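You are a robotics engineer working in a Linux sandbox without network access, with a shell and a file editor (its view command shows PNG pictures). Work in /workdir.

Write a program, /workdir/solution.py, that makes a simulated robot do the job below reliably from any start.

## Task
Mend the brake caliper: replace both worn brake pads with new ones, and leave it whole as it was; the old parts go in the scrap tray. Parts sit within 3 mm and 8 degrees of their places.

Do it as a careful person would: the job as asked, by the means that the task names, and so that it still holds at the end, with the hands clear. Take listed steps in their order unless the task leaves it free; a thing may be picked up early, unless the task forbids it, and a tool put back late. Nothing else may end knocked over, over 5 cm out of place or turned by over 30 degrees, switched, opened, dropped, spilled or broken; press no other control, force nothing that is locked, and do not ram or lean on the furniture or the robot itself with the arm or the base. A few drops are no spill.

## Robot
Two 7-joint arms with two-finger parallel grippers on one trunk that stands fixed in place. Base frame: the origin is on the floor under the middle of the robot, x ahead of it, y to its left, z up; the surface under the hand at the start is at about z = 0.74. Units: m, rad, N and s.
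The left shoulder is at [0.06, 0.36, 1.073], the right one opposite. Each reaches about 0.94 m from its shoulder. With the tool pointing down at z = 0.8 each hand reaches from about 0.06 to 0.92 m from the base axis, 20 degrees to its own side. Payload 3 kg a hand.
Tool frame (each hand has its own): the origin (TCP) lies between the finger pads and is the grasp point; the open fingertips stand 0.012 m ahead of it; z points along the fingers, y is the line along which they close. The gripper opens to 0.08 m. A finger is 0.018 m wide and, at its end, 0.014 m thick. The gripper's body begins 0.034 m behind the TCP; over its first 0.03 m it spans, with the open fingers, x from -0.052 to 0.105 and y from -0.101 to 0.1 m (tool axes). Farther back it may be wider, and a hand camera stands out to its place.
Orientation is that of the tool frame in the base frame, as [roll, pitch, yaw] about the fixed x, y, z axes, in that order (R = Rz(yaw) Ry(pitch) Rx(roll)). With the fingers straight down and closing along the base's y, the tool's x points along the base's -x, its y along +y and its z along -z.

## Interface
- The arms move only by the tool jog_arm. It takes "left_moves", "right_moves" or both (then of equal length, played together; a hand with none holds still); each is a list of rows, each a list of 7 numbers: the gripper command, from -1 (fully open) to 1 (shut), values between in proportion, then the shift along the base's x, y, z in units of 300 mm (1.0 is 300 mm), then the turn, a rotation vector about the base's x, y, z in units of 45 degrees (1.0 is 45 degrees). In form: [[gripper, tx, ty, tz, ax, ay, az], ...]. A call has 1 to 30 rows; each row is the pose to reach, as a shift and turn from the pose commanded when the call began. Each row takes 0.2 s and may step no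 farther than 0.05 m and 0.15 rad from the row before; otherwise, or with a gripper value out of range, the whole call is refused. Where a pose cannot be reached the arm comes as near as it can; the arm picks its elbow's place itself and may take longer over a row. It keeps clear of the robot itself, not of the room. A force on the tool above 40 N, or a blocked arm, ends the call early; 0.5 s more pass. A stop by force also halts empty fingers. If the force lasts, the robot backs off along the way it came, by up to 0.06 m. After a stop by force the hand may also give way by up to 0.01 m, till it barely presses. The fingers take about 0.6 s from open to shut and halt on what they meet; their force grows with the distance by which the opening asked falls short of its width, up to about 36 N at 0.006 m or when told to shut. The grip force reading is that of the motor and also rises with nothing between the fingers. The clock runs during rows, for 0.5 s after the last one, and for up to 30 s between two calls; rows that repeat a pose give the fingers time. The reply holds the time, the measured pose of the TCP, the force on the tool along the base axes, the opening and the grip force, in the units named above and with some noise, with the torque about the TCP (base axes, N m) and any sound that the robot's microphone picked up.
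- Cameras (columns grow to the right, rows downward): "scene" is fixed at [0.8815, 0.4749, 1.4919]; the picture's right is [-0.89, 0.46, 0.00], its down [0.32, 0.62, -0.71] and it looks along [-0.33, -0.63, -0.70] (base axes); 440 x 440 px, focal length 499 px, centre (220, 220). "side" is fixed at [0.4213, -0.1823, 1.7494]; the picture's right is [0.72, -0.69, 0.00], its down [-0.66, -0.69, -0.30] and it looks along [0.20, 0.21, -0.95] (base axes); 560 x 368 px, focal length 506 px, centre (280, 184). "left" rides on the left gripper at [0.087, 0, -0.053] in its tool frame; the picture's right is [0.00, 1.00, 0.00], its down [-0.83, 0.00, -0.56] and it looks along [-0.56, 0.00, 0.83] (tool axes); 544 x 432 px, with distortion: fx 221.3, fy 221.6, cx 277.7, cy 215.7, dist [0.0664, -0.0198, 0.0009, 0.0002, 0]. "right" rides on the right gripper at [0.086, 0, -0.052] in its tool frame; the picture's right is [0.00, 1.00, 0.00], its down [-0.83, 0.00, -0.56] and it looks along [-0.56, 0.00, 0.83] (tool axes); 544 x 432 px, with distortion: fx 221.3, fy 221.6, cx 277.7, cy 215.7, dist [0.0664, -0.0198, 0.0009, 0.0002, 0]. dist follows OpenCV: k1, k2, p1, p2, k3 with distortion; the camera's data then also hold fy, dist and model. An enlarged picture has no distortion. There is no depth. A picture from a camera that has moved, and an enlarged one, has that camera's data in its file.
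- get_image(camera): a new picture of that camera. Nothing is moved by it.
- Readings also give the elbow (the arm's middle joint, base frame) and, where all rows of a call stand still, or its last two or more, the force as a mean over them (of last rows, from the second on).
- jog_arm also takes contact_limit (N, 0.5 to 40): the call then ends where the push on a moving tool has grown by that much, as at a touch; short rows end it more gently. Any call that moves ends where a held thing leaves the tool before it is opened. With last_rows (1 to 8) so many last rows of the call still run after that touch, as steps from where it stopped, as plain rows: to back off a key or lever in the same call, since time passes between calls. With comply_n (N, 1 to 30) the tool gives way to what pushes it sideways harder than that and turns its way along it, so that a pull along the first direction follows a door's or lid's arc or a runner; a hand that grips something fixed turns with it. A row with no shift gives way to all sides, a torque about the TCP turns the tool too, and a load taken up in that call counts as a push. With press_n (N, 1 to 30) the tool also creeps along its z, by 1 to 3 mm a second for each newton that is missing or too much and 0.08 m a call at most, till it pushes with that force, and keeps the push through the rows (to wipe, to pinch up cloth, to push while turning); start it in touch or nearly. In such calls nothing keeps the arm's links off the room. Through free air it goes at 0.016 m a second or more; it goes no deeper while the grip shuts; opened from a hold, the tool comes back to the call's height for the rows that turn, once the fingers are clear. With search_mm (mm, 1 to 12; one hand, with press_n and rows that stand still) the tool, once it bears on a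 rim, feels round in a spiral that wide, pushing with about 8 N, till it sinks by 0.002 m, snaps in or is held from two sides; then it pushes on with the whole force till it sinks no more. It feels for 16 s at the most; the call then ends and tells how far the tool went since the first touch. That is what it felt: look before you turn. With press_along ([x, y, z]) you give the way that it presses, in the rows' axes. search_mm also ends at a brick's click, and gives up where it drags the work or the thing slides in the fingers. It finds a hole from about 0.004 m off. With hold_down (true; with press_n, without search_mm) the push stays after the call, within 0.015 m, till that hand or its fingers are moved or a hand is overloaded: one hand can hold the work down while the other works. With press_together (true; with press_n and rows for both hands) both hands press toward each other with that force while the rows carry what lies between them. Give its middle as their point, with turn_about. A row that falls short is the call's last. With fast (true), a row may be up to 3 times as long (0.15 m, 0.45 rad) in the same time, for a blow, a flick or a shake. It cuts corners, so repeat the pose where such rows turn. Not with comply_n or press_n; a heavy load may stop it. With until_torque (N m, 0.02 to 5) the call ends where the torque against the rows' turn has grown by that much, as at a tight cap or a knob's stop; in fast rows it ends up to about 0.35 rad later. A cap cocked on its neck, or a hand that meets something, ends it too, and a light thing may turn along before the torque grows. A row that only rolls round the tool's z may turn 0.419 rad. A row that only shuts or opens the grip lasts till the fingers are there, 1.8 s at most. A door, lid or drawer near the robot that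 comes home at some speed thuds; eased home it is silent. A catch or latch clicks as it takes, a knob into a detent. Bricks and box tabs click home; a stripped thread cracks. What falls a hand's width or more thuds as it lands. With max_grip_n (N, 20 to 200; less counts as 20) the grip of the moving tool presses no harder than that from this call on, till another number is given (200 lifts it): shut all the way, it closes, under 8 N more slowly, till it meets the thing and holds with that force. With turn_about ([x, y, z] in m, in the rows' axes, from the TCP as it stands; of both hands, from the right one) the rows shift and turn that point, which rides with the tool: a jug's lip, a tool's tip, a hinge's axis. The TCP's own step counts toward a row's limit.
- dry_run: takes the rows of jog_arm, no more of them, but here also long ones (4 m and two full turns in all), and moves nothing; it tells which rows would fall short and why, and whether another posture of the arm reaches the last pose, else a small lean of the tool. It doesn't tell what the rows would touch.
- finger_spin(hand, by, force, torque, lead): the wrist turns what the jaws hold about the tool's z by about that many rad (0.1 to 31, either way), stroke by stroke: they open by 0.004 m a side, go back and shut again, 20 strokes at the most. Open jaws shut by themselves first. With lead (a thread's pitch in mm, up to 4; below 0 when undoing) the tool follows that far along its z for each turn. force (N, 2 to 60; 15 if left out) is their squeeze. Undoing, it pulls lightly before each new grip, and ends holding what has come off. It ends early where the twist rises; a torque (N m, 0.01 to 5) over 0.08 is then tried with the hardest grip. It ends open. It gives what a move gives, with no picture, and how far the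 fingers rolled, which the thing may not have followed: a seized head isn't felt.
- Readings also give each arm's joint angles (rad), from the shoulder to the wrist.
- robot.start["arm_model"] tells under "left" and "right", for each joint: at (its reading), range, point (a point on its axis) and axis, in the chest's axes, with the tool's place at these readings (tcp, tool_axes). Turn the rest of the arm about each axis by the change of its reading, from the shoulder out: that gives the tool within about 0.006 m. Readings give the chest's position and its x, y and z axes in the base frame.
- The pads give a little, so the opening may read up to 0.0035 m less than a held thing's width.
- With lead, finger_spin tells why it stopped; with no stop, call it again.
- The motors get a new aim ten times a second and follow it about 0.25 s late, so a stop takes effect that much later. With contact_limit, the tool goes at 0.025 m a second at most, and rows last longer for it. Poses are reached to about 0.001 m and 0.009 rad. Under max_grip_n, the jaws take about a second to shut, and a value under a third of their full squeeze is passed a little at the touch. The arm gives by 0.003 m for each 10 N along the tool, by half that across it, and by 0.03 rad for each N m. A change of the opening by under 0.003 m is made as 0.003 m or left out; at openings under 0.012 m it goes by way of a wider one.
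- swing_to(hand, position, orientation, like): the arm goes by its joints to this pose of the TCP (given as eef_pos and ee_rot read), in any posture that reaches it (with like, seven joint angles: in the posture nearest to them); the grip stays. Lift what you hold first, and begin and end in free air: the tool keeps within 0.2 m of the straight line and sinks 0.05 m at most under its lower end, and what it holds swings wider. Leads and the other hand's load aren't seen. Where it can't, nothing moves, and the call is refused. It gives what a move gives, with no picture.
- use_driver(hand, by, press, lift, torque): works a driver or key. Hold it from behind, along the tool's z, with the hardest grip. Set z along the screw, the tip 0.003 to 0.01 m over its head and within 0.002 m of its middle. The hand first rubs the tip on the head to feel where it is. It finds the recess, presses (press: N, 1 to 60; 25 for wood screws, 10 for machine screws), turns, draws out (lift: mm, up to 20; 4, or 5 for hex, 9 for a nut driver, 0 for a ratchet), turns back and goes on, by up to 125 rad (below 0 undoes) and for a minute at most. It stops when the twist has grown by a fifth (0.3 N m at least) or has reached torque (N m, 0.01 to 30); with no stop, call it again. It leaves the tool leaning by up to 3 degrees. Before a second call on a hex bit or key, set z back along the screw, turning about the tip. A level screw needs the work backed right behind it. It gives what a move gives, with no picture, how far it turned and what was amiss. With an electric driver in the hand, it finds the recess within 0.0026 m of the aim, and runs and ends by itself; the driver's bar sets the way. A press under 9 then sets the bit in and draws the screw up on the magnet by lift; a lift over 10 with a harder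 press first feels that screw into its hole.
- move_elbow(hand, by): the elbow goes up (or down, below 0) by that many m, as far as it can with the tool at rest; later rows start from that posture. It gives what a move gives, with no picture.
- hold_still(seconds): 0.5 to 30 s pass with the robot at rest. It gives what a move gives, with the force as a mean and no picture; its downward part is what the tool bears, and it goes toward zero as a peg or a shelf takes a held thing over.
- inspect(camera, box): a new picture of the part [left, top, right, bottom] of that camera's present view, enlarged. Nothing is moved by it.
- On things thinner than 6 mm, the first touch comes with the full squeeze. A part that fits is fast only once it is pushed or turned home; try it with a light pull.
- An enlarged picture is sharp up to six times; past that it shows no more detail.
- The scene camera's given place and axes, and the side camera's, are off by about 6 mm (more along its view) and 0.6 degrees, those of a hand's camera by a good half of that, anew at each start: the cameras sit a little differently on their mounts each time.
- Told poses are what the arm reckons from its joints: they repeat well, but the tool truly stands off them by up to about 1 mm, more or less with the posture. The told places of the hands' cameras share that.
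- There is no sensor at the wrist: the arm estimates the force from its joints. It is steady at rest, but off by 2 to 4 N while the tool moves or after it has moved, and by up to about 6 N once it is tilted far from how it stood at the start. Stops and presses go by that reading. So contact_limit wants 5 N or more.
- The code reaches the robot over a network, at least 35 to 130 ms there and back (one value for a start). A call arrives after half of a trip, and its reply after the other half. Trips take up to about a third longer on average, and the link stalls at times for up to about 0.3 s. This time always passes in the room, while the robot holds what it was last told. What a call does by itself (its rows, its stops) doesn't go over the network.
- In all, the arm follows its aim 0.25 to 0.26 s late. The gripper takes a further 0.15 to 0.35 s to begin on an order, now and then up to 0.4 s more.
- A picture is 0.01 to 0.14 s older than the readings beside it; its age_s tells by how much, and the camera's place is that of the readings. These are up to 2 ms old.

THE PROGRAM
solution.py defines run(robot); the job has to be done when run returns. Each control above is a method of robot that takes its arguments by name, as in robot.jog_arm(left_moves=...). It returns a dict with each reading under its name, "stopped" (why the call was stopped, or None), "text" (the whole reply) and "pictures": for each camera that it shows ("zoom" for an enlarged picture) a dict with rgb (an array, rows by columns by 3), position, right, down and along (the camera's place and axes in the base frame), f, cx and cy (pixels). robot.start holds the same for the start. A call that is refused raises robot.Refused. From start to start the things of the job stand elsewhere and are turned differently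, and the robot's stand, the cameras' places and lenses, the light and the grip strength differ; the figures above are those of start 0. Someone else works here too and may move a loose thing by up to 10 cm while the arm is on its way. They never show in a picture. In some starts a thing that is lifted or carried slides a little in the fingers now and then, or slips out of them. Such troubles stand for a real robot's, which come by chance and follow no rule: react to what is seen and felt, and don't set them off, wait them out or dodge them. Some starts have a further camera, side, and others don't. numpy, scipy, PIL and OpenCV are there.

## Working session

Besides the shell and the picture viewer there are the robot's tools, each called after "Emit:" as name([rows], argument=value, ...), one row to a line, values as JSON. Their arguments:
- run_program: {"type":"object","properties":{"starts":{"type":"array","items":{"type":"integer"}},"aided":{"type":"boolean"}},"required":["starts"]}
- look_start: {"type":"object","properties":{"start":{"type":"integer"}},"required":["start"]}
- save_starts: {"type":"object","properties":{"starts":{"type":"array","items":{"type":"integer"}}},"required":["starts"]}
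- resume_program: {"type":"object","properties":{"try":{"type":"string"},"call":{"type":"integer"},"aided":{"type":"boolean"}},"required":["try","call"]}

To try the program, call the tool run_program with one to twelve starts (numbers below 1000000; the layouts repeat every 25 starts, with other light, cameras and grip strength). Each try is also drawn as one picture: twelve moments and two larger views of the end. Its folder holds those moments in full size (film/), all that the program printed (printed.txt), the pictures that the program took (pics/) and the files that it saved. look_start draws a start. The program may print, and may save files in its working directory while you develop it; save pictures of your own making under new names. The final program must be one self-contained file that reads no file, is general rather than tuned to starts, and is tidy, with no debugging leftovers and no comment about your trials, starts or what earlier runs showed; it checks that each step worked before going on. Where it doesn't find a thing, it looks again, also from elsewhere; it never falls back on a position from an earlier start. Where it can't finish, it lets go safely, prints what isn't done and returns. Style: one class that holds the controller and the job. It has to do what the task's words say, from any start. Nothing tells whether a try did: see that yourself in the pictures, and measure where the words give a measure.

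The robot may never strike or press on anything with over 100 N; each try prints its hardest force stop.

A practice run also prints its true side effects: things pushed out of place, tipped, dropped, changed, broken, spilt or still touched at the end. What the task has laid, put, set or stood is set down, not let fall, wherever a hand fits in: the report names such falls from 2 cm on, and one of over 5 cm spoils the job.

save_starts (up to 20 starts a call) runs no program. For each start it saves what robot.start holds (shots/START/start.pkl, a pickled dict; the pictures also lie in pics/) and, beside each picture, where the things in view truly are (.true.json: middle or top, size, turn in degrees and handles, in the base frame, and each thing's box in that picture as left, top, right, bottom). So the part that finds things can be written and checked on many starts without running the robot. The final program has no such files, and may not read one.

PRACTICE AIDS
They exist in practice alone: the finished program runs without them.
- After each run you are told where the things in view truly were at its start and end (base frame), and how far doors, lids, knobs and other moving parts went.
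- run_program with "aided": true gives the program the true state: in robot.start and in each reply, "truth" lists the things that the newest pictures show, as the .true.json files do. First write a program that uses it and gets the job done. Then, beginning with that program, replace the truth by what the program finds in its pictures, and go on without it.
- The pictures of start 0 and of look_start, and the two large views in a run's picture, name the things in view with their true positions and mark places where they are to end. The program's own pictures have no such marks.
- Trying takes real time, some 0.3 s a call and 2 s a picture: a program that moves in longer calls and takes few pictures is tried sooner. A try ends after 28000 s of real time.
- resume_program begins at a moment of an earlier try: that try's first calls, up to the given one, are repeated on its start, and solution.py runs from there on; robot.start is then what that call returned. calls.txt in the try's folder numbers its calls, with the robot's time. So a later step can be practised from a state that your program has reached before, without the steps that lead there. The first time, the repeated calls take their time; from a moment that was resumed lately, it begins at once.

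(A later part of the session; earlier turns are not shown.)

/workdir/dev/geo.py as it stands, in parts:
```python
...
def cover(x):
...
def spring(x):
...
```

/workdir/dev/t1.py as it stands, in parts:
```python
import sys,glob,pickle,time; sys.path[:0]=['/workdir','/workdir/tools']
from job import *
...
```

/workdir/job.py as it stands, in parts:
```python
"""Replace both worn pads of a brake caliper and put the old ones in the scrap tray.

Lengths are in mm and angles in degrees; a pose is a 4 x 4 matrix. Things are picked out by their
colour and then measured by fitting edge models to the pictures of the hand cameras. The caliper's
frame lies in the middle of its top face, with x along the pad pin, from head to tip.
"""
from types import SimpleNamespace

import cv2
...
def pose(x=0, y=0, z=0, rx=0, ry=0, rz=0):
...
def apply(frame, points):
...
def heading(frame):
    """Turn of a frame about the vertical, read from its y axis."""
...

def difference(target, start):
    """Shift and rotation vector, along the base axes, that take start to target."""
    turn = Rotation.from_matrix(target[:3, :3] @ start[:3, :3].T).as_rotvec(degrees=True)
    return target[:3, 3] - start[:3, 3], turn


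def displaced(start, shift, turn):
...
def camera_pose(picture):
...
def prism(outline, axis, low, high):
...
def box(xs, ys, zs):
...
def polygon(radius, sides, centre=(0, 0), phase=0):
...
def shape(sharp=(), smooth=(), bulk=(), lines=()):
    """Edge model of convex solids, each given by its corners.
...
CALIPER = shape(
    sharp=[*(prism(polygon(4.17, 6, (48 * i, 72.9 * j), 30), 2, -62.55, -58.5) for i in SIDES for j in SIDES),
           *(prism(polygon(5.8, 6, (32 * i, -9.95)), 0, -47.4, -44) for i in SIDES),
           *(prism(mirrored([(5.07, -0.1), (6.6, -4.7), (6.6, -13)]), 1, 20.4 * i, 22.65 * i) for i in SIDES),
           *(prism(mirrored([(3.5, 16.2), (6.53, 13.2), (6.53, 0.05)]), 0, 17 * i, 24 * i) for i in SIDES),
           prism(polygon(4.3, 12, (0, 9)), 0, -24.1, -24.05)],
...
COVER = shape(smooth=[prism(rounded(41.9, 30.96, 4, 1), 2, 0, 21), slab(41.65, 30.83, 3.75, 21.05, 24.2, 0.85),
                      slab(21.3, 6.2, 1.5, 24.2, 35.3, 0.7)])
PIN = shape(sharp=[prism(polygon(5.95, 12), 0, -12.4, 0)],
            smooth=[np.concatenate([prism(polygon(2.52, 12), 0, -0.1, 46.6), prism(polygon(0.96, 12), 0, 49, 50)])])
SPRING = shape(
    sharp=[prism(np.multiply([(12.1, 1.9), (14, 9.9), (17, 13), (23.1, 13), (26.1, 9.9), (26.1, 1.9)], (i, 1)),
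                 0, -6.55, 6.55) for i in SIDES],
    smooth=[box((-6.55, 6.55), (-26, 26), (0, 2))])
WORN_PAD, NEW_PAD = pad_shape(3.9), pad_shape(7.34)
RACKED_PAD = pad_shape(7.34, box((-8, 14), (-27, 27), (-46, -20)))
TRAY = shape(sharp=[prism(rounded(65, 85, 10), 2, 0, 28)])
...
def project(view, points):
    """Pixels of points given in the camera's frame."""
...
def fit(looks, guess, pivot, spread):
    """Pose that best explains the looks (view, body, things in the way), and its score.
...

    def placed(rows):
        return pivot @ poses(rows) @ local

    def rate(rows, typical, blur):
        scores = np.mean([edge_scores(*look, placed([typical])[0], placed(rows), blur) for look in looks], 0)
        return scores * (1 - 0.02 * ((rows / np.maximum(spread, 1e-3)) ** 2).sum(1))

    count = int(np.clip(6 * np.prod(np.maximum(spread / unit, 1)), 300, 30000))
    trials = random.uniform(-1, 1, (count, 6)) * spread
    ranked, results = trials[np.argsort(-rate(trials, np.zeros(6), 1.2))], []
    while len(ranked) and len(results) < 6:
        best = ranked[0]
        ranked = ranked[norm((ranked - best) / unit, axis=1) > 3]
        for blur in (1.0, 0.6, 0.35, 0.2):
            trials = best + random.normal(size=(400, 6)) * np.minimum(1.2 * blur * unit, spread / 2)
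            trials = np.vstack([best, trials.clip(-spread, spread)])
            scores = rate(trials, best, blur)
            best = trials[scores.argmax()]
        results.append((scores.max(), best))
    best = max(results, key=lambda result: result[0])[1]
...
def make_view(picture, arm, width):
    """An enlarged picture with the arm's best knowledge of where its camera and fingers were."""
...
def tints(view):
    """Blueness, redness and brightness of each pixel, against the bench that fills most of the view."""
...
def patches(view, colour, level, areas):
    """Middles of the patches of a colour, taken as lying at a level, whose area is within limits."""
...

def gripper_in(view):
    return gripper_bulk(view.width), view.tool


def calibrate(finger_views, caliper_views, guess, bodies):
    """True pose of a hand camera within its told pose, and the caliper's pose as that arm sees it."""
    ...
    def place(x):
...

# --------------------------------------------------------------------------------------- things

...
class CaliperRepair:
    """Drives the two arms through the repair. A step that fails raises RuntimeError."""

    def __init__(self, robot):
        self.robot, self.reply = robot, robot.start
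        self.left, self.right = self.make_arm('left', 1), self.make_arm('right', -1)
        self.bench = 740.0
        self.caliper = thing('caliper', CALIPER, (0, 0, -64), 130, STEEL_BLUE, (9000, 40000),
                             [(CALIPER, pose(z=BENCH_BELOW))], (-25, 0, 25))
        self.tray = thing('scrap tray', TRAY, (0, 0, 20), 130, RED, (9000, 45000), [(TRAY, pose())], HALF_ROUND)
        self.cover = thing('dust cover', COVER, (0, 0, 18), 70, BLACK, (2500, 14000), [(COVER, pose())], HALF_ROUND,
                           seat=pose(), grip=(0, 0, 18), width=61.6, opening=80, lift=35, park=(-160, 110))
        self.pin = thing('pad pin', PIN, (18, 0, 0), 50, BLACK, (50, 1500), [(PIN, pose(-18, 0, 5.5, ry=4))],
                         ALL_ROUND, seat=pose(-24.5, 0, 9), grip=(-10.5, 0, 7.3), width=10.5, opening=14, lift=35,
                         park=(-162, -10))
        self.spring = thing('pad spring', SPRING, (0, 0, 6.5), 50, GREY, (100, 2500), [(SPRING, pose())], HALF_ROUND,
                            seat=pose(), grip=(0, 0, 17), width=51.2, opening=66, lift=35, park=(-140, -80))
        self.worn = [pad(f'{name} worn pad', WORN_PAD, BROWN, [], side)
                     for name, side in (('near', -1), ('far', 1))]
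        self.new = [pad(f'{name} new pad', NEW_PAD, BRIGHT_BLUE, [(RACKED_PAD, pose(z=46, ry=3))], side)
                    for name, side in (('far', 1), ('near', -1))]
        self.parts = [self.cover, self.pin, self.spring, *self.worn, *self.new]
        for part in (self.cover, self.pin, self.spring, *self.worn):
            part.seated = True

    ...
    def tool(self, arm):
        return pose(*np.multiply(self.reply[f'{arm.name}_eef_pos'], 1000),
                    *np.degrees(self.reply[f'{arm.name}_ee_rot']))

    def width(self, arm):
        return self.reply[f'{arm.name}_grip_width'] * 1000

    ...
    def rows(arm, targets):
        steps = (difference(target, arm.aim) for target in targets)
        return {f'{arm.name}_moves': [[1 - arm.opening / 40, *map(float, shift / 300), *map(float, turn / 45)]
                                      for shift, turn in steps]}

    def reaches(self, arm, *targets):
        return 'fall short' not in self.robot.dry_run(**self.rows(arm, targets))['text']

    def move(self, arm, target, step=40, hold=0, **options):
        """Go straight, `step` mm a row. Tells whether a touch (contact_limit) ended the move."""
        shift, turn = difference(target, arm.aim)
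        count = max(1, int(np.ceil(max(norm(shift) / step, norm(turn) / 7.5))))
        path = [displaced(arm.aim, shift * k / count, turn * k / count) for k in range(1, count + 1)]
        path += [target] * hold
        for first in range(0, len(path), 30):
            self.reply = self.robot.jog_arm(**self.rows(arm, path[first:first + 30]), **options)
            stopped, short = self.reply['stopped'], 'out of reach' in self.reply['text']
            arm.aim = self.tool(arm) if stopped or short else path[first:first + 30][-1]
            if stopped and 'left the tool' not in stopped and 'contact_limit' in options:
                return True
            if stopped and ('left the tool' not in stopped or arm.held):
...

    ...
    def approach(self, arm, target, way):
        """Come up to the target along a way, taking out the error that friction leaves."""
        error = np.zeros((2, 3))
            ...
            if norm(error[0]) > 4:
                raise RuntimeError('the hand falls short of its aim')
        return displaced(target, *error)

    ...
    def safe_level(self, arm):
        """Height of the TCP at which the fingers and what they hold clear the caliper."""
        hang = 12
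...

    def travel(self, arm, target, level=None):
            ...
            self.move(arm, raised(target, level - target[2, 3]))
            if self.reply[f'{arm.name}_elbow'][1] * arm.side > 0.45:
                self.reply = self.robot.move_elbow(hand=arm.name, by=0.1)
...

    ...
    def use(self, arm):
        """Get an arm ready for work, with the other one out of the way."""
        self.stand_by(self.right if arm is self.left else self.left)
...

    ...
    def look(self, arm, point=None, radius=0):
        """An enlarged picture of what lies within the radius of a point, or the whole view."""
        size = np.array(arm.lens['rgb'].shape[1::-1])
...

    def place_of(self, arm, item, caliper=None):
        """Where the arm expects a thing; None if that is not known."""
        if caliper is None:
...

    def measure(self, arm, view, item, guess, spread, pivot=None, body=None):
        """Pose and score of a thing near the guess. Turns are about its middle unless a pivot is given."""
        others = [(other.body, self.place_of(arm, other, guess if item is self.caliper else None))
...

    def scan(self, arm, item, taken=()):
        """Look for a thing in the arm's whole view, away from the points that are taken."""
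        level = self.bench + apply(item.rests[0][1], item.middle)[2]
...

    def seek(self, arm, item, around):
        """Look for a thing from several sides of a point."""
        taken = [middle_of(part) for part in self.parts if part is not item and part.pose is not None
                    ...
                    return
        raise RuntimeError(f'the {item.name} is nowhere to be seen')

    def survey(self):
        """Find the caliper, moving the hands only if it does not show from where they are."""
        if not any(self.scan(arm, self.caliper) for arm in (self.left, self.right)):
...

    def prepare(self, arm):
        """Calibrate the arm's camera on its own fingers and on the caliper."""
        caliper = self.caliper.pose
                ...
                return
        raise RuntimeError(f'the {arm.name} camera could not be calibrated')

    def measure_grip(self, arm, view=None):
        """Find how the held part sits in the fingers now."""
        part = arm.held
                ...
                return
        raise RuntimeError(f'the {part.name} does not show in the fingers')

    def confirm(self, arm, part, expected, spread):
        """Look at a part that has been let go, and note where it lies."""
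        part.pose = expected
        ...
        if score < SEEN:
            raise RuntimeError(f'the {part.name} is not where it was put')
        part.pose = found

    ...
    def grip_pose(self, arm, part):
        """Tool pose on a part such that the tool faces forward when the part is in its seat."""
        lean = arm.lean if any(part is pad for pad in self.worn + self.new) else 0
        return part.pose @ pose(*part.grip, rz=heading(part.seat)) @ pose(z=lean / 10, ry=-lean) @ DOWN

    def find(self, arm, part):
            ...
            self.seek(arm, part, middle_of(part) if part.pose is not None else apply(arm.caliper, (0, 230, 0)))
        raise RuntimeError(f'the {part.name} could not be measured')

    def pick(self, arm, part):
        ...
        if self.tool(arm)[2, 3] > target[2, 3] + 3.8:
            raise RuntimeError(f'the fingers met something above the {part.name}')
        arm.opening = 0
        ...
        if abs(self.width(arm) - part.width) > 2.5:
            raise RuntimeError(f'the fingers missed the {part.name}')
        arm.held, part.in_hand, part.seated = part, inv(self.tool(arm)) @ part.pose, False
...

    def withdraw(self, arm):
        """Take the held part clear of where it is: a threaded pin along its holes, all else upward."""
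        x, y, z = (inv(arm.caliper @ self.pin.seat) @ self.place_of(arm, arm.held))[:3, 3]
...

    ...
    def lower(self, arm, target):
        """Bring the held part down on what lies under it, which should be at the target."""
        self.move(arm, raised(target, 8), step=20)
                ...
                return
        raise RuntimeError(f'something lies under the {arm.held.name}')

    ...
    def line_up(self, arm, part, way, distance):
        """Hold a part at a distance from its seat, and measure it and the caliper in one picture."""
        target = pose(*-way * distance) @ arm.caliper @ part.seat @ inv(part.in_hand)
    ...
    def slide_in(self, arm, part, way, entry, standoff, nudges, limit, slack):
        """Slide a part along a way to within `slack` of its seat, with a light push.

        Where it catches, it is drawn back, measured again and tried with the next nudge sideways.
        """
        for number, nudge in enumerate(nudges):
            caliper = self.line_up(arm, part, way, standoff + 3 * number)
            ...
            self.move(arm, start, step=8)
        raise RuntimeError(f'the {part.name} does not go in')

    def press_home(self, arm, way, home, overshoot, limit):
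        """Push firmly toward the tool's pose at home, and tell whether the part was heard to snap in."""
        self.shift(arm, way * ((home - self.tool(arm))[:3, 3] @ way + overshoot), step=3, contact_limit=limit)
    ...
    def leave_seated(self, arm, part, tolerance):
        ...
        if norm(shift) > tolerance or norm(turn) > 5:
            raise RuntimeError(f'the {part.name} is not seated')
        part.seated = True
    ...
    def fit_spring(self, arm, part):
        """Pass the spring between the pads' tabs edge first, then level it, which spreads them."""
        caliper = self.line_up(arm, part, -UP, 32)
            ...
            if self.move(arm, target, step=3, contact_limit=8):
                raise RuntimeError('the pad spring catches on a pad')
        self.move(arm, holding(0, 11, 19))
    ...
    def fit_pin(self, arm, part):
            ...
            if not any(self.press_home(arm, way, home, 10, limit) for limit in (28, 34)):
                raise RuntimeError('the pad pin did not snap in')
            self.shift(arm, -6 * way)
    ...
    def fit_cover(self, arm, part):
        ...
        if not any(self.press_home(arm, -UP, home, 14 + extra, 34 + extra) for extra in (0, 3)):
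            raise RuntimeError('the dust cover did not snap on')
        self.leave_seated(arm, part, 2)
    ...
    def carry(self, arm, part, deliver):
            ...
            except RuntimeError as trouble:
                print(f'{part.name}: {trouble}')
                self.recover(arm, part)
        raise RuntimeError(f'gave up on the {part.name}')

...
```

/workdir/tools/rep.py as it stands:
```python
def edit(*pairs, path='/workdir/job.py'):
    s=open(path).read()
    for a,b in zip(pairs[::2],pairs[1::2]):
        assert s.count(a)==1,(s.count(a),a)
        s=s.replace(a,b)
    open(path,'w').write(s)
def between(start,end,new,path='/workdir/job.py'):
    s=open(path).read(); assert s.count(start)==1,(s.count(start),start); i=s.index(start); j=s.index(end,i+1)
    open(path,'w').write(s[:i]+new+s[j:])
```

```bash
cd /workdir; cat > /tmp/tail.py <<'EOF'
# --------------------------------------------------------------------------------------- things

DOWN = pose(ry=180)             # the tool with its fingers down, closing along y
UP = np.array([0.0, 0.0, 1.0])
BENCH_BELOW = 70                # the bench lies so far under the caliper's top
FINGERTIPS = box((-8.75, 8.75), (-10, 10), (12,))
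HAND = box(np.linspace(-52, 105, 9), np.linspace(-100, 100, 9), (-34, -64))
ASKEW = (15, 15, 12, 22, 28, 24)    # how far a part that has fallen is sought from its last place
ALL_ROUND, HALF_ROUND = range(0, 360, 30), range(-75, 90, 30)
ATTEMPTS = 8

# Limits of blueness, redness and brightness.
STEEL_BLUE = ((0.45, -3, -3), (1.35, -0.25, 3))
BRIGHT_BLUE = ((0.95, -3, -3), (4, -0.2, 3))
RED = ((-4, 0.42, -3), (0, 4, 3))
BLACK = ((-0.1, -0.4, -4), (0.9, 0.2, -0.4))
GREY = ((0.17, -0.35, -0.7), (0.7, 0.05, 2))
BROWN = ((-0.6, -0.3, -3), (0.7, 0.4, -0.3))
WOOD = ((-0.25, -0.15, -0.8), (0.2, 0.15, 0.8))


def thing(name, body, middle, radius, colour, areas, rests, turns, seen=0.38, **more):
    """Description and state of a thing.

    Rests are the ways it can lie on the bench, each a body as it shows there and its pose over
    the spot; turns are the headings to try; seen is the least edge score that counts as a find.
    """
    return SimpleNamespace(name=name, body=body, shown=body, middle=middle, radius=radius, colour=colour,
                           areas=areas, rests=rests, turns=turns, seen=seen, pose=None, seated=False, **more)


def loose_part(*description, seat, grip, depth, width, opening, lift=35, strays=(np.eye(4),), **more):
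    """A thing that has a seat on the caliper.

    It is taken with the TCP `depth` above its grip point, where it is `width` wide, and comes
    free after its lift. Strays are the ways it may have turned or shifted when it was lost.
    """
    return thing(*description, seat=seat, grip=grip, depth=depth, width=width, opening=opening, lift=lift,
                 strays=strays, in_hand=None, near=None, park=None, **more)


def pad(name, body, lining, colour, rests, side, **more):
    flat = [(body, pose(-12, 0, 1.77, ry=-90)), (body, pose(12, 0, lining, ry=90))]
    return loose_part(name, body, (0, 0, -12), 50, colour, (200, 5000), rests + flat, ALL_ROUND, side=side,
                      seat=pose(9.75 * side, rz=90 + 90 * side), grip=(0, 0, 15.5), depth=0, width=19.5,
                      opening=30, lift=60, **more)


def middle_of(item, where=None):
    return apply(item.pose if where is None else where, item.middle)


def raised(frame, height):
    return pose(z=height) @ frame


def wrapped(angle, centre):
    return (angle - centre + 180) % 360 - 180 + centre


class CaliperRepair:
    """Drives the two arms through the repair. A step that fails raises RuntimeError."""

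    def __init__(self, robot):
        self.robot, self.reply, self.troubles = robot, robot.start, (RuntimeError, robot.Refused)
        self.left, self.right = self.arms = self.make_arm('left', 1), self.make_arm('right', -1)
        self.active, self.bench = None, 740.0
        self.caliper = thing('caliper', CALIPER, (0, 0, -64), 130, STEEL_BLUE, (9000, 40000),
                             [(CALIPER, pose(z=BENCH_BELOW))], (-25, 0, 25))
        self.tray = thing('scrap tray', TRAY, (0, 0, 20), 130, RED, (9000, 45000), [(TRAY, pose())],
                          HALF_ROUND, seen=0.58)
        self.cover = loose_part('dust cover', COVER, (0, 0, 18), 70, BLACK, (2500, 14000), [(COVER, pose())],
                                HALF_ROUND, seat=pose(), grip=(0, 0, 12), depth=6, width=61.6, opening=80)
        self.pin = loose_part('pad pin', PIN, (18, 0, 0), 50, BLACK, (50, 1500), [(PIN, pose(0, 0, 5.5, ry=4))],
                              ALL_ROUND, seat=pose(-24.5, 0, 9), grip=(-10.5, 0, 0), depth=7.3, width=10.7,
                              opening=14, strays=[pose(), pose(-20), pose(-40)])
        rolls = [pose(z=6.5, ry=angle) @ pose(z=-6.5) for angle in (0, 90, -90, 180)]
        self.spring = loose_part('pad spring', SPRING, (0, 0, 6.5), 50, GREY, (100, 2500),
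                                 [(SPRING, roll) for roll in rolls], HALF_ROUND, seat=pose(), grip=(0, 0, 6.5),
                                 depth=10.5, width=52.6, opening=66, strays=rolls)
        self.worn = [pad(f'{name} worn pad', WORN_PAD, 3.9, BROWN, [], side, seen=0.33)
                     for name, side in (('near', -1), ('far', 1))]
        self.new = [pad(f'{name} new pad', NEW_PAD, 7.34, BRIGHT_BLUE, [(RACKED_PAD, pose(z=46))], side)
                    for name, side in (('far', 1), ('near', -1))]
        self.pads = self.worn + self.new
        self.parts = [self.cover, self.pin, self.spring, *self.pads]
        for part in self.parts:
            part.seated = part not in self.new

    def make_arm(self, name, side):
        picture = self.robot.start['pictures'][name]
        arm = SimpleNamespace(name=name, side=side, lens=picture, opening=80, held=None, held_width=0,
                              lean=0, camera_error=np.eye(4), caliper=None)
        arm.aim = self.tool(arm)
        arm.mount = inv(arm.aim) @ camera_pose(picture)
        return arm

    # ----------------------------------------------------------------------------------- motion

    def tool(self, arm):
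        return pose(*np.multiply(self.reply[f'{arm.name}_eef_pos'], 1000),
                    *np.degrees(self.reply[f'{arm.name}_ee_rot']))

    def width(self, arm):
        return self.reply[f'{arm.name}_grip_width'] * 1000

    def other(self, arm):
        return self.right if arm is self.left else self.left

    @staticmethod
    def rows(arm, targets):
        steps = (difference(target, arm.aim) for target in targets)
        return {f'{arm.name}_moves': [[1 - arm.opening / 40, *map(float, shift / 300), *map(float, turn / 45)]
                                      for shift, turn in steps]}

    @staticmethod
    def detour(arm, target, level):
        """The pose halfway, if one is needed to turn the wrist the way that it has room for."""
        start, end = (wrapped(heading(frame), -72 * arm.side) for frame in (arm.aim, target))
        halfway = pose(*(arm.aim[:2, 3] + target[:2, 3]) / 2, level, rz=(start + end) / 2) @ DOWN
        return [halfway] if abs(end - start) > 120 else []

    def reaches(self, arm, *targets):
        path = [*self.detour(arm, targets[0], self.safe_level(arm)), *targets]
        return 'fall short' not in self.robot.dry_run(**self.rows(arm, path))['text']

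    def move(self, arm, target, step=40, hold=0, **options):
        """Go straight, `step` mm a row. Tells whether a touch (contact_limit) ended the move."""
        shift, turn = difference(target, arm.aim)
        count = max(1, int(np.ceil(max(norm(shift) / step, norm(turn) / 7.5))))
        path = [displaced(arm.aim, shift * k / count, turn * k / count) for k in range(1, count + 1)]
        path += [target] * hold
        for first in range(0, len(path), 30):
            self.reply = self.robot.jog_arm(**self.rows(arm, path[first:first + 30]), **options)
            stopped, short = self.reply['stopped'], 'out of reach' in self.reply['text']
            arm.aim = self.tool(arm) if stopped or short else path[first:first + 30][-1]
            if stopped and 'left the tool' not in stopped and 'contact_limit' in options:
                return True
            if stopped and ('left the tool' not in stopped or arm.held):
                raise RuntimeError(stopped)
        return False

    def shift(self, arm, vector, **options):
        return self.move(arm, pose(*vector) @ arm.aim, **options)

    def approach(self, arm, target, way):
        """Come up to the target along a way, taking out the error that friction leaves."""
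        error = np.zeros((2, 3))
        for back in (8, 4, 0):
            wanted = pose(*-way * back) @ target
            self.move(arm, displaced(wanted, *error), step=20)
            error += 0.7 * np.array(difference(wanted, self.tool(arm)))
            if norm(error[0]) > 4:
                raise RuntimeError('the hand falls short of its aim')
        return displaced(target, *error)

    def open_to(self, arm, opening):
        arm.opening = opening
        self.move(arm, arm.aim, hold=3)

    @staticmethod
    def hang(arm, tool):
        """How far the fingertips and what they hold reach below the TCP."""
        points = FINGERTIPS if not arm.held else [*FINGERTIPS, *apply(arm.held.in_hand, arm.held.body.points)]
        return tool[2, 3] - apply(tool, points)[:, 2].min()

    def safe_level(self, arm):
        """Height of the TCP at which the fingers and what they hold clear the caliper."""
        hang = max(self.hang(arm, arm.aim), self.hang(arm, DOWN))
        return self.bench + BENCH_BELOW + (36 if self.cover.seated else 20) + hang + 12

    def travel(self, arm, target, level=None):
        """Rise, cross over and come down."""
        shift, turn = difference(target, arm.aim)
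        if norm(shift[:2]) > 20 or norm(turn) > 30:
            level = max(self.safe_level(arm) if level is None else level, target[2, 3])
            if arm.aim[2, 3] < level - 1:
                self.shift(arm, UP * (level - arm.aim[2, 3]), step=15)
            for waypoint in (*self.detour(arm, target, level), raised(target, level - target[2, 3])):
                self.move(arm, waypoint)
            if self.reply[f'{arm.name}_elbow'][1] * arm.side > 0.45:
                self.reply = self.robot.move_elbow(hand=arm.name, by=0.1)
                arm.aim = self.tool(arm)
        if norm(np.r_[difference(target, arm.aim)]) > 0.01:
            self.move(arm, target, step=20)

    def with_room(self, arm, pivot, offset, floor):
        """Tool pose at an offset from a pivot, with the fingers and their load above the floor.

        It is slanted about the pivot's y axis as little as keeps the hand within reach, and clear
        of the bench and the caliper.
        """
        for slant in sorted(range(-176, 184, 8), key=abs):
            target = pivot @ pose(ry=slant) @ offset
            target = raised(target, max(0, floor + self.hang(arm, target) - target[2, 3]))
            x, y, z = apply(inv(arm.caliper) @ target, HAND).T
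            blocked = (z < 3 - BENCH_BELOW) | ((abs(x) < 50) & (abs(y) < 68) & (z < 20))
            if target[2, 2] < -0.4 and not blocked.any() and self.reaches(arm, target):
                return target
        raise RuntimeError('there is no room for the hand')

    def stand_by(self, arm):
        across = self.caliper.pose[1, 3] + 380 * arm.side
        self.travel(arm, pose(450, across, self.bench + 300) @ DOWN)

    def use(self, arm):
        """Get an arm ready for work, with the other one out of the way."""
        self.stand_by(self.other(arm))
        self.active = arm
        if arm.caliper is None:
            self.prepare(arm)

    # ----------------------------------------------------------------------------------- seeing

    def look(self, arm, point=None, radius=0):
        """An enlarged picture of what lies within the radius of a point, or the whole view."""
        size = np.array(arm.lens['rgb'].shape[1::-1])
        centre, half = size / 2, size * 0.49
        if point is not None:
            seen = apply(inv(self.tool(arm) @ arm.mount @ arm.camera_error), point)
            scale = arm.lens['f'] / max(seen[2], 30)
            half = size * np.clip(radius * scale / size[1], 0.085, 0.49)
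            centre = np.clip(seen[:2] * scale + (arm.lens['cx'], arm.lens['cy']), half, size - half)
        reply = self.robot.inspect(camera=arm.name, box=[*map(float, centre - half), *map(float, centre + half)])
        return make_view(reply['pictures']['zoom'], arm, self.width(arm))

    def place_of(self, arm, item, caliper=None):
        """Where the arm expects a thing; None if that is not known."""
        if caliper is None:
            caliper = self.caliper.pose if arm.caliper is None else arm.caliper
        if item is self.caliper:
            return caliper
        for holder in self.arms:
            if item is holder.held:
                return self.tool(holder) @ item.in_hand
        return caliper @ item.seat if item.seated else item.pose

    def measure(self, arm, view, item, guess, spread, pivot=None, body=None):
        """Pose and score of a thing near the guess. Turns are about its middle unless a pivot is given."""
        others = [(other.body, self.place_of(arm, other, guess if item is self.caliper else None))
                  for other in (self.caliper, *self.parts) if other is not item]
        others = [gripper_in(view), *(other for other in others if other[1] is not None)]
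        if pivot is None:
            pivot = pose(*middle_of(item, guess), rz=heading(guess))
        return fit([(view, body or item.body, others)], guess, pivot, spread)

    def scan(self, arm, item, taken=()):
        """Look for a thing in the arm's whole view, away from the points that are taken."""
        levels = [self.bench + middle_of(item, rest)[2] for _, rest in item.rests]
        spots = patches(self.look(arm), item.colour, levels[0], item.areas)
        spots = [spot for spot in spots if all(norm((spot - point)[:2]) > 30 for point in taken)]
        spread = (item.radius / 4, item.radius / 4, 4, 0, 8 if item in self.pads else 0, 16)
        for spot in sorted(spots, key=lambda spot: norm(spot - arm.aim[:3, 3]))[:6]:
            view, results = self.look(arm, spot, item.radius * 1.3), []
            eye = view.eye[:3, 3]
            for (body, rest), level in zip(item.rests, levels):
                x, y, _ = eye + (spot - eye) * (level - eye[2]) / (spot[2] - eye[2])
                results += [(*self.measure(arm, view, item, pose(x, y, self.bench, rz=turn) @ rest, spread,
                                           body=body), body) for turn in item.turns]
            found, score, body = max(results, key=lambda result: result[1])
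            if score > item.seen + 0.05:
                item.pose, item.shown = found, body
                return True
        return False

    def seek(self, arm, item, around):
        """Look for a thing from several sides of a point."""
        taken = [middle_of(part) for part in self.parts if part is not item and part.pose is not None
                 and not part.seated and part is not arm.held]
        for dx, dy in ((-70, 0), (-110, 90), (-110, -90), (-200, 0), (0, 0)):
            eyrie = pose(max(around[0] + dx, 380), around[1] + dy, self.bench + 190) @ DOWN
            if self.reaches(arm, eyrie):
                self.travel(arm, eyrie)
                if self.scan(arm, item, taken):
                    return
        raise RuntimeError(f'the {item.name} is nowhere to be seen')

    def survey(self):
        """Find the caliper, moving the hands only if it does not show from where they are."""
        if not any(self.scan(arm, self.caliper) for arm in self.arms):
            self.travel(self.left, pose(450, 330, self.bench + 310) @ DOWN)
            self.seek(self.right, self.caliper, (600, -50))
        self.bench = self.caliper.pose[2, 3] - BENCH_BELOW
        for part in self.parts:
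            part.pose, part.near = self.place_of(self.left, part), apply(self.caliper.pose, (0, 230, 0))

    def prepare(self, arm):
        """Calibrate the arm's camera on its own fingers and on the caliper."""
        caliper = self.caliper.pose
        arm.lean = next((lean for lean in (0, 8, 16) if self.reaches(
            arm, *(caliper @ pose(25, 0, z, ry=-lean) @ DOWN for z in (90, 15)))), 24)
        bodies = [(CALIPER, pose()), *((part.body, part.seat) for part in self.parts if part.seated)]
        for back in (150, 190, 120):
            self.travel(arm, caliper @ pose(-back, 90 * arm.side, 100) @ DOWN)
            finger_views, caliper_views, mounts = [], [], []
            for opening in (18, 45, 72):
                self.open_to(arm, opening)
                finger_views.append(self.look(arm, arm.aim[:3, 3], 22 + 0.45 * opening))
                mounts.append(inv(self.tool(arm)) @ finger_views[-1].told)
            for offset in ((-40, 70 * arm.side, 80), (-40, -30 * arm.side, 80), (0, 0, 70)):
                self.move(arm, caliper @ pose(*offset, ry=-arm.lean) @ DOWN, hold=1)
                caliper_views.append(self.look(arm, apply(caliper, (0, 0, -20)), 90))
                mounts.append(inv(self.tool(arm)) @ caliper_views[-1].told)
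            mean = np.mean([difference(mount, arm.mount) for mount in mounts], 0)
            arm.mount = displaced(arm.mount, *mean)
            for view in finger_views + caliper_views:
                view.tool = view.told @ inv(arm.mount)
            camera_error, found, score = calibrate(finger_views, caliper_views, caliper, bodies)
            if score > self.caliper.seen:
                arm.camera_error, arm.caliper, self.caliper.pose = camera_error, found, found
                self.bench = found[2, 3] - BENCH_BELOW
                return
        raise RuntimeError(f'the {arm.name} camera could not be calibrated')

    def choose_parking(self, arm):
        """Pick bare spots of the bench, with room for the hand, for the parts that go back in."""
        self.travel(arm, arm.caliper @ pose(-150, 240 * arm.side, 120) @ DOWN)
        view = self.look(arm)
        spots = [arm.caliper @ pose(-185, y * arm.side, -BENCH_BELOW) for y in (280, 190, 370, 100, 10)]
        spots.sort(key=lambda spot: share(view, WOOD, spot, 50) < 0.9)
        self.spring.park, self.pin.park, self.cover.park = spots[:3]

    def measure_grip(self, arm, view=None):
        """Find how the held part sits in the fingers now."""
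        part = arm.held
        view = view or self.look(arm, middle_of(part, self.place_of(arm, part)), part.radius)
        guess = view.tool @ part.in_hand
        found, score = self.measure(arm, view, part, guess, (6, 1, 7, 2, 14, 2), view.tool)
        if score < part.seen + 0.15:
            wider = self.measure(arm, view, part, guess, (14, 1.5, 14, 4, 45, 5), view.tool)
            found, score = wider if wider[1] > score + 0.03 else (found, score)
        if score < part.seen:
            raise RuntimeError(f'the {part.name} does not show in the fingers')
        part.in_hand = inv(view.tool) @ found

    def locate(self, arm, part, spread):
        """Measure a part near its last place, allowing it to lie askew if it does not show well."""
        view = self.look(arm, middle_of(part), part.radius)
        guesses = [part.pose] if part.seated else [part.pose @ stray for stray in part.strays]

        def best_within(limits):
            return max((self.measure(arm, view, part, guess, limits, body=part.shown) for guess in guesses),
                       key=lambda result: result[1])

        found, score = best_within(spread)
        if score < part.seen + (0 if part.seated else 0.15):
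            wider = best_within(np.multiply(ASKEW, (1, 1, 1, part is not self.pin, 1, 1)))
            found, score = wider if wider[1] > max(score, part.seen) + 0.06 else (found, score)
        if score > part.seen:
            part.pose = found
        return score > part.seen

    def examine(self, arm, part):
        """Measure a part from just behind its grip."""
        self.travel(arm, self.grip_pose(arm, part) @ pose(z=-48))
        return self.locate(arm, part, (3, 3, 0.8, 2, 4, 4) if part.seated else (12, 12, 2, 2, 10, 20))

    def find(self, arm, part):
        """Measure a part, searching the bench if it is not at its last place."""
        arm.opening, part.pose = part.opening, self.place_of(arm, part)
        if part.pose is not None:
            if self.examine(arm, part):
                return
            part.near, part.seated = middle_of(part), False
        self.seek(arm, part, part.near)
        if not self.examine(arm, part):
            raise RuntimeError(f'the {part.name} could not be measured')

    def confirm(self, arm, part, expected, spread):
        """Look at a part that has been let go, and note where it lies."""
        part.pose, part.shown = expected, part.body
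        if not self.locate(arm, part, spread):
            raise RuntimeError(f'the {part.name} is not where it was put')

    def find_tray(self, arm):
        """Measure the tray from above, searching the bench if it is not at its last place."""
        tray = self.tray
        for _ in range(3):
            if tray.pose is not None:
                self.travel(arm, tray.pose @ pose(10, 0, self.safe_level(arm) - self.bench) @ DOWN)
                found, score = self.measure(arm, self.look(arm, middle_of(tray), tray.radius), tray, tray.pose,
                                            (15, 15, 1, 0, 0, 10))
                if score > tray.seen:
                    tray.pose = found
                    return
            self.seek(arm, tray, apply(arm.caliper, (0, -250, 0)) if tray.pose is None else middle_of(tray))
        raise RuntimeError('the scrap tray could not be measured')

    def in_tray(self, part):
        return (part in self.worn and self.tray.pose is not None
                and (abs(apply(inv(self.tray.pose), middle_of(part))) < (55, 75, 20)).all())

    # --------------------------------------------------------------------------------- handling

    def lies_flat(self, part):
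        return part in self.pads and abs(roll(part.pose)) > 60

    @staticmethod
    def slant(part):
        """By how much a held part is turned in the fingers, its far end toward the camera."""
        return roll(DOWN @ part.in_hand @ pose(rz=heading(part.seat)))

    def grip_pose(self, arm, part):
        """Tool pose on a part such that the tool faces forward when the part is in its seat.

        A pad that lies flat is taken by the sides of its plate, with its tab away from the camera.
        """
        if self.lies_flat(part):
            across = pose(z=-24, ry=-90) if roll(part.pose) > 0 else pose(z=-24, ry=90) @ pose(rz=180)
            return self.with_room(arm, part.pose @ across, pose(z=5) @ DOWN, self.bench)
        lean = arm.lean if part in self.pads else 0
        pivot = part.pose @ pose(*part.grip, rz=heading(part.seat)) @ pose(ry=-lean)
        return self.with_room(arm, pivot, pose(z=part.depth) @ DOWN, self.bench + 1)

    def grasp(self, arm, part):
        """Close the fingers on a part that has just been measured."""
        width, opening = (43.5, 50) if self.lies_flat(part) else (part.width, part.opening)
        on_caliper = abs(part.pose[2, 3] - self.bench - BENCH_BELOW) < 18
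        arm.opening = opening if on_caliper else min(opening + 8, 80)
        target = self.grip_pose(arm, part)
        way = target[:3, 2]
        self.travel(arm, target @ pose(z=-40))
        behind = self.approach(arm, target @ pose(z=-18), way)
        self.move(arm, pose(*18 * way) @ behind, step=4, contact_limit=8)
        if (target - self.tool(arm))[:3, 3] @ way > 3.8:
            raise RuntimeError(f'the fingers met something above the {part.name}')
        arm.opening = 0
        self.move(arm, arm.aim, max_grip_n=20 if part in self.worn else 200)
        self.move(arm, arm.aim, hold=1)
        if abs(self.width(arm) - width) > 3:
            raise RuntimeError(f'the fingers missed the {part.name}')
        arm.held, arm.held_width = part, self.width(arm)
        part.in_hand, part.seated = inv(self.tool(arm)) @ part.pose, False

    def withdraw(self, arm):
        """Take the held part clear of where it is: a threaded pin along its holes, all else upward."""
        where = self.place_of(arm, arm.held)
        x, y, z = (inv(arm.caliper @ self.pin.seat) @ where)[:3, 3]
        if arm.held is self.pin and x > -55 and np.hypot(y, z) < 5:
            self.shift(arm, -(64 + x) * arm.caliper[:3, 0], step=6)
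        else:
            way = where[:3, 2] if arm.held in self.pads and where[2, 2] > 0.85 else UP
            self.shift(arm, way * np.clip(self.safe_level(arm) - arm.aim[2, 3], 0, arm.held.lift), step=7)

    def let_go(self, arm, opening, back=48):
        arm.held = None
        self.open_to(arm, min(opening, 80))
        self.move(arm, arm.aim @ pose(z=-back), step=15)

    def lower(self, arm, target):
        """Bring the held part down on what lies under it, which should be at the target."""
        self.move(arm, raised(target, 8), step=20)
        for limit in (5, 8):
            self.move(arm, raised(target, -3), step=2, contact_limit=limit)
            if self.tool(arm)[2, 3] < target[2, 3] + 3:
                return
        raise RuntimeError(f'something lies under the {arm.held.name}')

    def set_aside(self, arm, part):
        """Lay a part on its spot of the bench, the right way up as far as the hand can turn it."""
        spot = part.park @ part.rests[0][1]
        pivot = spot @ pose(*part.grip)

        def laying():
            return self.with_room(arm, pivot, inv(pivot) @ spot @ inv(part.in_hand), self.bench)

        self.travel(arm, raised(laying(), 15))
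        self.measure_grip(arm)
        self.lower(arm, laying())
        self.let_go(arm, arm.held_width + 16)
        self.confirm(arm, part, spot, (12, 12, 2, 2, 4, 20))
        if part is self.spring and abs(roll(part.pose)) > 45:
            raise RuntimeError('the pad spring lies rolled over')

    def hand_over(self, giver, part):
        """Pass a pad that is held by its sides to the other hand, which takes it by its tab."""
        taker = self.other(giver)
        self.travel(giver, giver.caliper @ pose(-150, 0, 110, rz=-90 * giver.side) @ pose(ry=-45) @ DOWN)
        self.measure_grip(giver)
        self.active, taker.opening = taker, part.opening + 8
        part.pose, part.shown = self.place_of(giver, part), part.body
        self.travel(taker, self.grip_pose(taker, part) @ pose(z=-48))
        if not self.locate(taker, part, (4, 4, 4, 3, 3, 3)):
            raise RuntimeError(f'the {part.name} does not show in the other hand')
        self.grasp(taker, part)
        self.let_go(giver, 60, 60)
        self.use(taker)

    def swing_down(self, arm, part, spot):
        """Stand a pad on its edge at a spot and let it swing down in the fingers till it almost lies."""
        foot = apply(part.in_hand, (0, 0, -37.7))
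        length, lean = np.hypot(foot[0], foot[2]), np.degrees(np.arctan2(foot[0], foot[2]))

        def swung(pad_tilt, tool_tilt):
            return spot @ pose(ry=-pad_tilt) @ pose(z=length, ry=pad_tilt - tool_tilt) @ DOWN

        first = max(25 - lean, 15)
        self.move(arm, raised(swung(first, first + lean), 80))
        self.lower(arm, raised(swung(first, first + lean), 1))
        for pad_tilt, tool_tilt in ((30, 22), (35, 19), (45, 12), (55, 6), (65, 0), (72, 0)):
            self.move(arm, raised(swung(pad_tilt, tool_tilt), -1), step=4)
        return spot @ pose(-37.7, 0, 3, ry=-90) @ pose(rz=heading(part.seat))

    def scrap(self, arm, part):
        """Lay a worn pad flat in the tray."""
        self.find_tray(arm)
        self.measure_grip(arm)
        floor = self.bench + 4
        spot = pose(*apply(self.tray.pose, (25, 35 * part.side, 0))[:2], floor, rz=heading(self.tray.pose))
        if abs(self.slant(part)) < 50:
            lying = self.swing_down(arm, part, spot)
        else:
            target = self.with_room(arm, spot @ pose(-35), DOWN, floor)
            self.travel(arm, raised(target, 40))
            self.lower(arm, target)
            lying = self.place_of(arm, part)
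        self.let_go(arm, arm.held_width + 12, 70)
        self.confirm(arm, part, lying, (14, 8, 2.5, 2, 5, 15))
        self.find_tray(arm)
        if not self.in_tray(part):
            raise RuntimeError(f'the {part.name} is not in the tray')

    def line_up(self, arm, part, way, distance):
        """Hold a part at a distance from its seat, and measure it and the caliper in one picture."""
        self.travel(arm, pose(*-way * distance) @ arm.caliper @ part.seat @ inv(part.in_hand))
        view = self.look(arm, middle_of(part, pose(*-way * distance / 2) @ arm.caliper @ part.seat), 65)
        self.measure_grip(arm, view)
        found, score = self.measure(arm, view, self.caliper, arm.caliper, (1.2, 1.2, 1.2, 0, 0, 0.4))
        return found if score > self.caliper.seen else arm.caliper

    def slide_in(self, arm, part, way, entry, standoff, nudges, limit, slack):
        """Slide a part along a way to within `slack` of its seat, with a light push.

        Where it catches, it is drawn back, measured again and tried with the next nudge sideways.
        Gives the tool's pose for the part at home.
        """
        for number, nudge in enumerate(nudges):
            caliper = self.line_up(arm, part, way, standoff + 3 * number)
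            home = caliper @ pose(*nudge) @ part.seat @ inv(part.in_hand)
            start = self.approach(arm, pose(*-way * entry) @ home, way)
            self.move(arm, pose(*way * (entry + 1)) @ start, step=3, contact_limit=limit)
            if (home - self.tool(arm))[:3, 3] @ way < slack:
                return caliper @ part.seat @ inv(part.in_hand)
            self.move(arm, start, step=8)
        raise RuntimeError(f'the {part.name} does not go in')

    def press_home(self, arm, way, home, overshoot, limit):
        """Push firmly toward the tool's pose at home, and tell whether the part was heard to snap in."""
        self.shift(arm, way * ((home - self.tool(arm))[:3, 3] @ way + overshoot), step=3, contact_limit=limit)
        snapped = 'snap' in self.reply['text']
        self.move(arm, self.tool(arm))
        return snapped

    def leave_seated(self, arm, part):
        self.let_go(arm, part.opening)
        seat = arm.caliper @ part.seat
        self.confirm(arm, part, seat, (4, 3, 4, 3, 6, 4))
        if norm(middle_of(part) - middle_of(part, seat)) > 2.3 or norm(difference(part.pose, seat)[1]) > 6.5:
            raise RuntimeError(f'the {part.name} is not seated')
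        part.seated = True

    def fit_pad(self, arm, part):
        """Slide the pad in where its slot leaves it most play, then set it back against the piston."""
        nudges = [(dx - 1.15 * part.side, dy, 0) for dx, dy in ((0, 0), (1, 0), (-1, 0), (0, 1.2), (0, -1.2))]
        home = self.slide_in(arm, part, -UP, 42, 60, nudges, 8, 2.5)
        self.shift(arm, UP)
        self.shift(arm, np.append((home - self.tool(arm))[:2, 3], 0))
        self.shift(arm, -2.5 * UP, step=2, contact_limit=5)
        self.leave_seated(arm, part)

    def fit_spring(self, arm, part):
        """Pass the spring between the pads' tabs edge first, then level it, which spreads them."""
        caliper = self.line_up(arm, part, -UP, 32)

        def holding(x, z, tilt):
            return caliper @ pose(x, 0, z, ry=-tilt) @ inv(part.in_hand)

        self.move(arm, holding(3, 30, 38))
        self.approach(arm, holding(3, 25, 38), -UP)
        for target in (holding(2.2, 21, 38), holding(0, 17, 38), holding(0, 11, 38)):
            if self.move(arm, target, step=3, contact_limit=8):
                raise RuntimeError('the pad spring catches on a pad')
        self.move(arm, holding(0, 11, 19))
        self.move(arm, holding(0, 11, 0))
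        self.lower(arm, holding(0, 0, 0))
        self.leave_seated(arm, part)

    def fit_pin(self, arm, part):
        """Thread the pin and push it home, if need be with the shut fingertips on its head."""
        way = arm.caliper[:3, 0]
        nudges = [(0, dy, dz) for dy, dz in ((0, 0), (0, 1.2), (0, -1.2), (1, 0), (-1, 0))]
        home = self.slide_in(arm, part, way, 54, 74, nudges, 10, 28)
        if not self.press_home(arm, way, home, 4, 20):
            part.pose = arm.caliper @ part.seat
            self.let_go(arm, part.opening, 16)
            arm.opening, home = 0, part.pose @ pose(-21.2, 0, 6.5) @ DOWN
            self.move(arm, pose(*-34 * way + 16 * UP) @ home, hold=3)
            self.approach(arm, pose(*-34 * way) @ home, -UP)
            if not any(self.press_home(arm, way, home, 10, limit) for limit in (28, 34)):
                raise RuntimeError('the pad pin did not snap in')
            self.shift(arm, -6 * way)
        self.leave_seated(arm, part)

    def fit_cover(self, arm, part):
        nudges = [(dx, dy, 0) for dx, dy in ((0, 0), (1, 0), (-1, 0), (0, 1), (0, -1))]
        home = self.slide_in(arm, part, -UP, 22, 32, nudges, 8, 4)
        if not any(self.press_home(arm, -UP, home, 14 + extra, 34 + extra) for extra in (0, 3)):
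            raise RuntimeError('the dust cover did not snap on')
        self.leave_seated(arm, part)

    # -------------------------------------------------------------------------------------- job

    def recover(self, arm, part):
        """After a failed step: keep what is still held, else note where it fell, and get clear."""
        arm.aim = self.tool(arm)
        if arm.held and abs(self.width(arm) - arm.held_width) < 3.5:
            self.withdraw(arm)
            return
        if arm.held:
            part.near = middle_of(part, self.place_of(arm, part))
            places = [place for place in (part.pose, arm.caliper @ part.seat)
                      if norm((middle_of(part, place) - part.near)[:2]) < 55]
            part.pose = places[0] if places else None
        self.let_go(arm, max(part.opening, self.width(arm)), 30)

    def attempt(self, arm, part, deliver):
        """Take a part, unless it is held, and deliver it. A bad grip is changed first."""
        holder = next((hand for hand in self.arms if hand.held), arm)
        self.use(holder)
        if not holder.held:
            self.find(holder, part)
            if self.in_tray(part):
                return True
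            self.grasp(holder, part)
            self.withdraw(holder)
        if part in self.new and abs(self.slant(part)) > 50:
            self.hand_over(holder, part)
        elif part not in self.pads and deliver != self.set_aside and abs(self.slant(part)) > 18:
            self.set_aside(holder, part)
        else:
            deliver(holder, part)
            return True
        return False

    def carry(self, arm, part, deliver):
        """Deliver a part, starting again from wherever it is when a step fails."""
        failed = False
        for _ in range(ATTEMPTS):
            try:
                if failed:
                    self.recover(self.active, part)
                failed = False
                if self.attempt(arm, part, deliver):
                    return
            except self.troubles as trouble:
                print(f'{part.name}: {trouble}')
                failed = True
        raise RuntimeError(f'gave up on the {part.name}')

    def abandon(self, arm):
        """Set down what the arm holds, open its fingers and take it out of the way."""
        if arm.held:
            self.withdraw(arm)
            self.travel(arm, arm.caliper @ pose(-170, 90 * arm.side, 0) @ DOWN)
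            self.shift(arm, -BENCH_BELOW * UP, step=3, contact_limit=6)
        self.let_go(arm, self.width(arm) + 10)
        self.stand_by(arm)

    def repair(self, to_do):
        """Do the job, striking each step off the list once it has been checked."""
        self.survey()
        main = self.left if self.caliper.pose[1, 3] > 15 else self.right
        self.use(main)
        self.choose_parking(main)
        while to_do:
            _, arm, part, deliver = to_do[0]
            self.carry(arm or main, part, deliver)
            to_do.pop(0)
        self.stand_by(main)

    def work(self):
        to_do = [*(('take off', None, part, self.set_aside) for part in (self.cover, self.pin, self.spring)),
                 *(('scrap', self.right, part, self.scrap) for part in self.worn),
                 *(('fit', self.left, part, self.fit_pad) for part in self.new),
                 ('refit', None, self.spring, self.fit_spring), ('refit', None, self.pin, self.fit_pin),
                 ('refit', None, self.cover, self.fit_cover)]
        try:
            self.repair(to_do)
        except self.troubles as trouble:
            print(f'Stopped: {trouble}. Not done:', ', '.join(f'{verb} the {part.name}' for verb, _, part, _ in to_do))
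            for arm in self.arms if self.active else ():
                with suppress(*self.troubles):
                    self.abandon(arm)


def run(robot):
    CaliperRepair(robot).work()
EOF
cat > /tmp/e.py <<'EOF'
import sys; sys.path[:0]=['/workdir/tools']
from rep import *
s=open('/workdir/job.py').read(); i=s.index('# --------------------------------------------------------------------------------------- things')
open('/workdir/job.py','w').write(s[:i]+open('/tmp/tail.py').read())
edit("from types import SimpleNamespace\n","from contextlib import suppress\nfrom types import SimpleNamespace\n",
"def difference(target, start):",'''def roll(frame):
    """Turn of a frame about its own y axis, away from upright."""
    return np.degrees(np.arctan2(-frame[2, 0], frame[2, 2]))


def difference(target, start):''',
"def gripper_in(view):",'''def share(view, colour, spot, radius):
    """Share of a level disc that has a colour; what lies outside the view does not count as such."""
    disc = np.concatenate([prism(polygon(radius * k / 8, 6 * k), 2, 0, 0) for k in range(1, 9)])
    pixels = project(view, apply(inv(view.eye) @ spot, disc)).astype(np.float32)
    return cv2.remap(cv2.inRange(tints(view), *colour), pixels[None], None, cv2.INTER_NEAREST).mean() / 255


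def gripper_in(view):''',
"""    count = int(np.clip(6 * np.prod(np.maximum(spread / unit, 1)), 300, 30000))
    trials = random.uniform(-1, 1, (count, 6)) * spread
    ranked, results = trials[np.argsort(-rate(trials, np.zeros(6), 1.2))], []
    while len(ranked) and len(results) < 6:
""","""    volume = np.prod(np.maximum(spread / unit, 1))
    count = int(np.clip(min(6 * volume, 600 * volume ** 0.43), 300, 400000))
    trials = random.uniform(-1, 1, (count, 6)) * spread
    scores = np.concatenate([rate(batch, np.zeros(6), 1.2) for batch in np.array_split(trials, count // 20000 + 1)])
    ranked, results = trials[np.argsort(-scores)[:5000]], []
    while len(ranked) and len(results) < 6 + count // 25000:
""",
"[(SPRING, roll) for roll in rolls]","[(SPRING, rolled) for rolled in rolls]")
EOF
python3 /tmp/e.py; python3 - <<'EOF'
import numpy as np
for v in (50,500,2000,5000,2e4,1e5,2e6): print(v,int(min(6*v,600*v**.43)))
EOF
python3 -m pyflakes job.py 2>/dev/null; wc -l job.py; awk 'length>120' job.py
```

```text
50 300
500 3000
2000 12000
5000 23372
20000.0 42422
100000.0 84752
2000000.0 307322
1092 job.py
```

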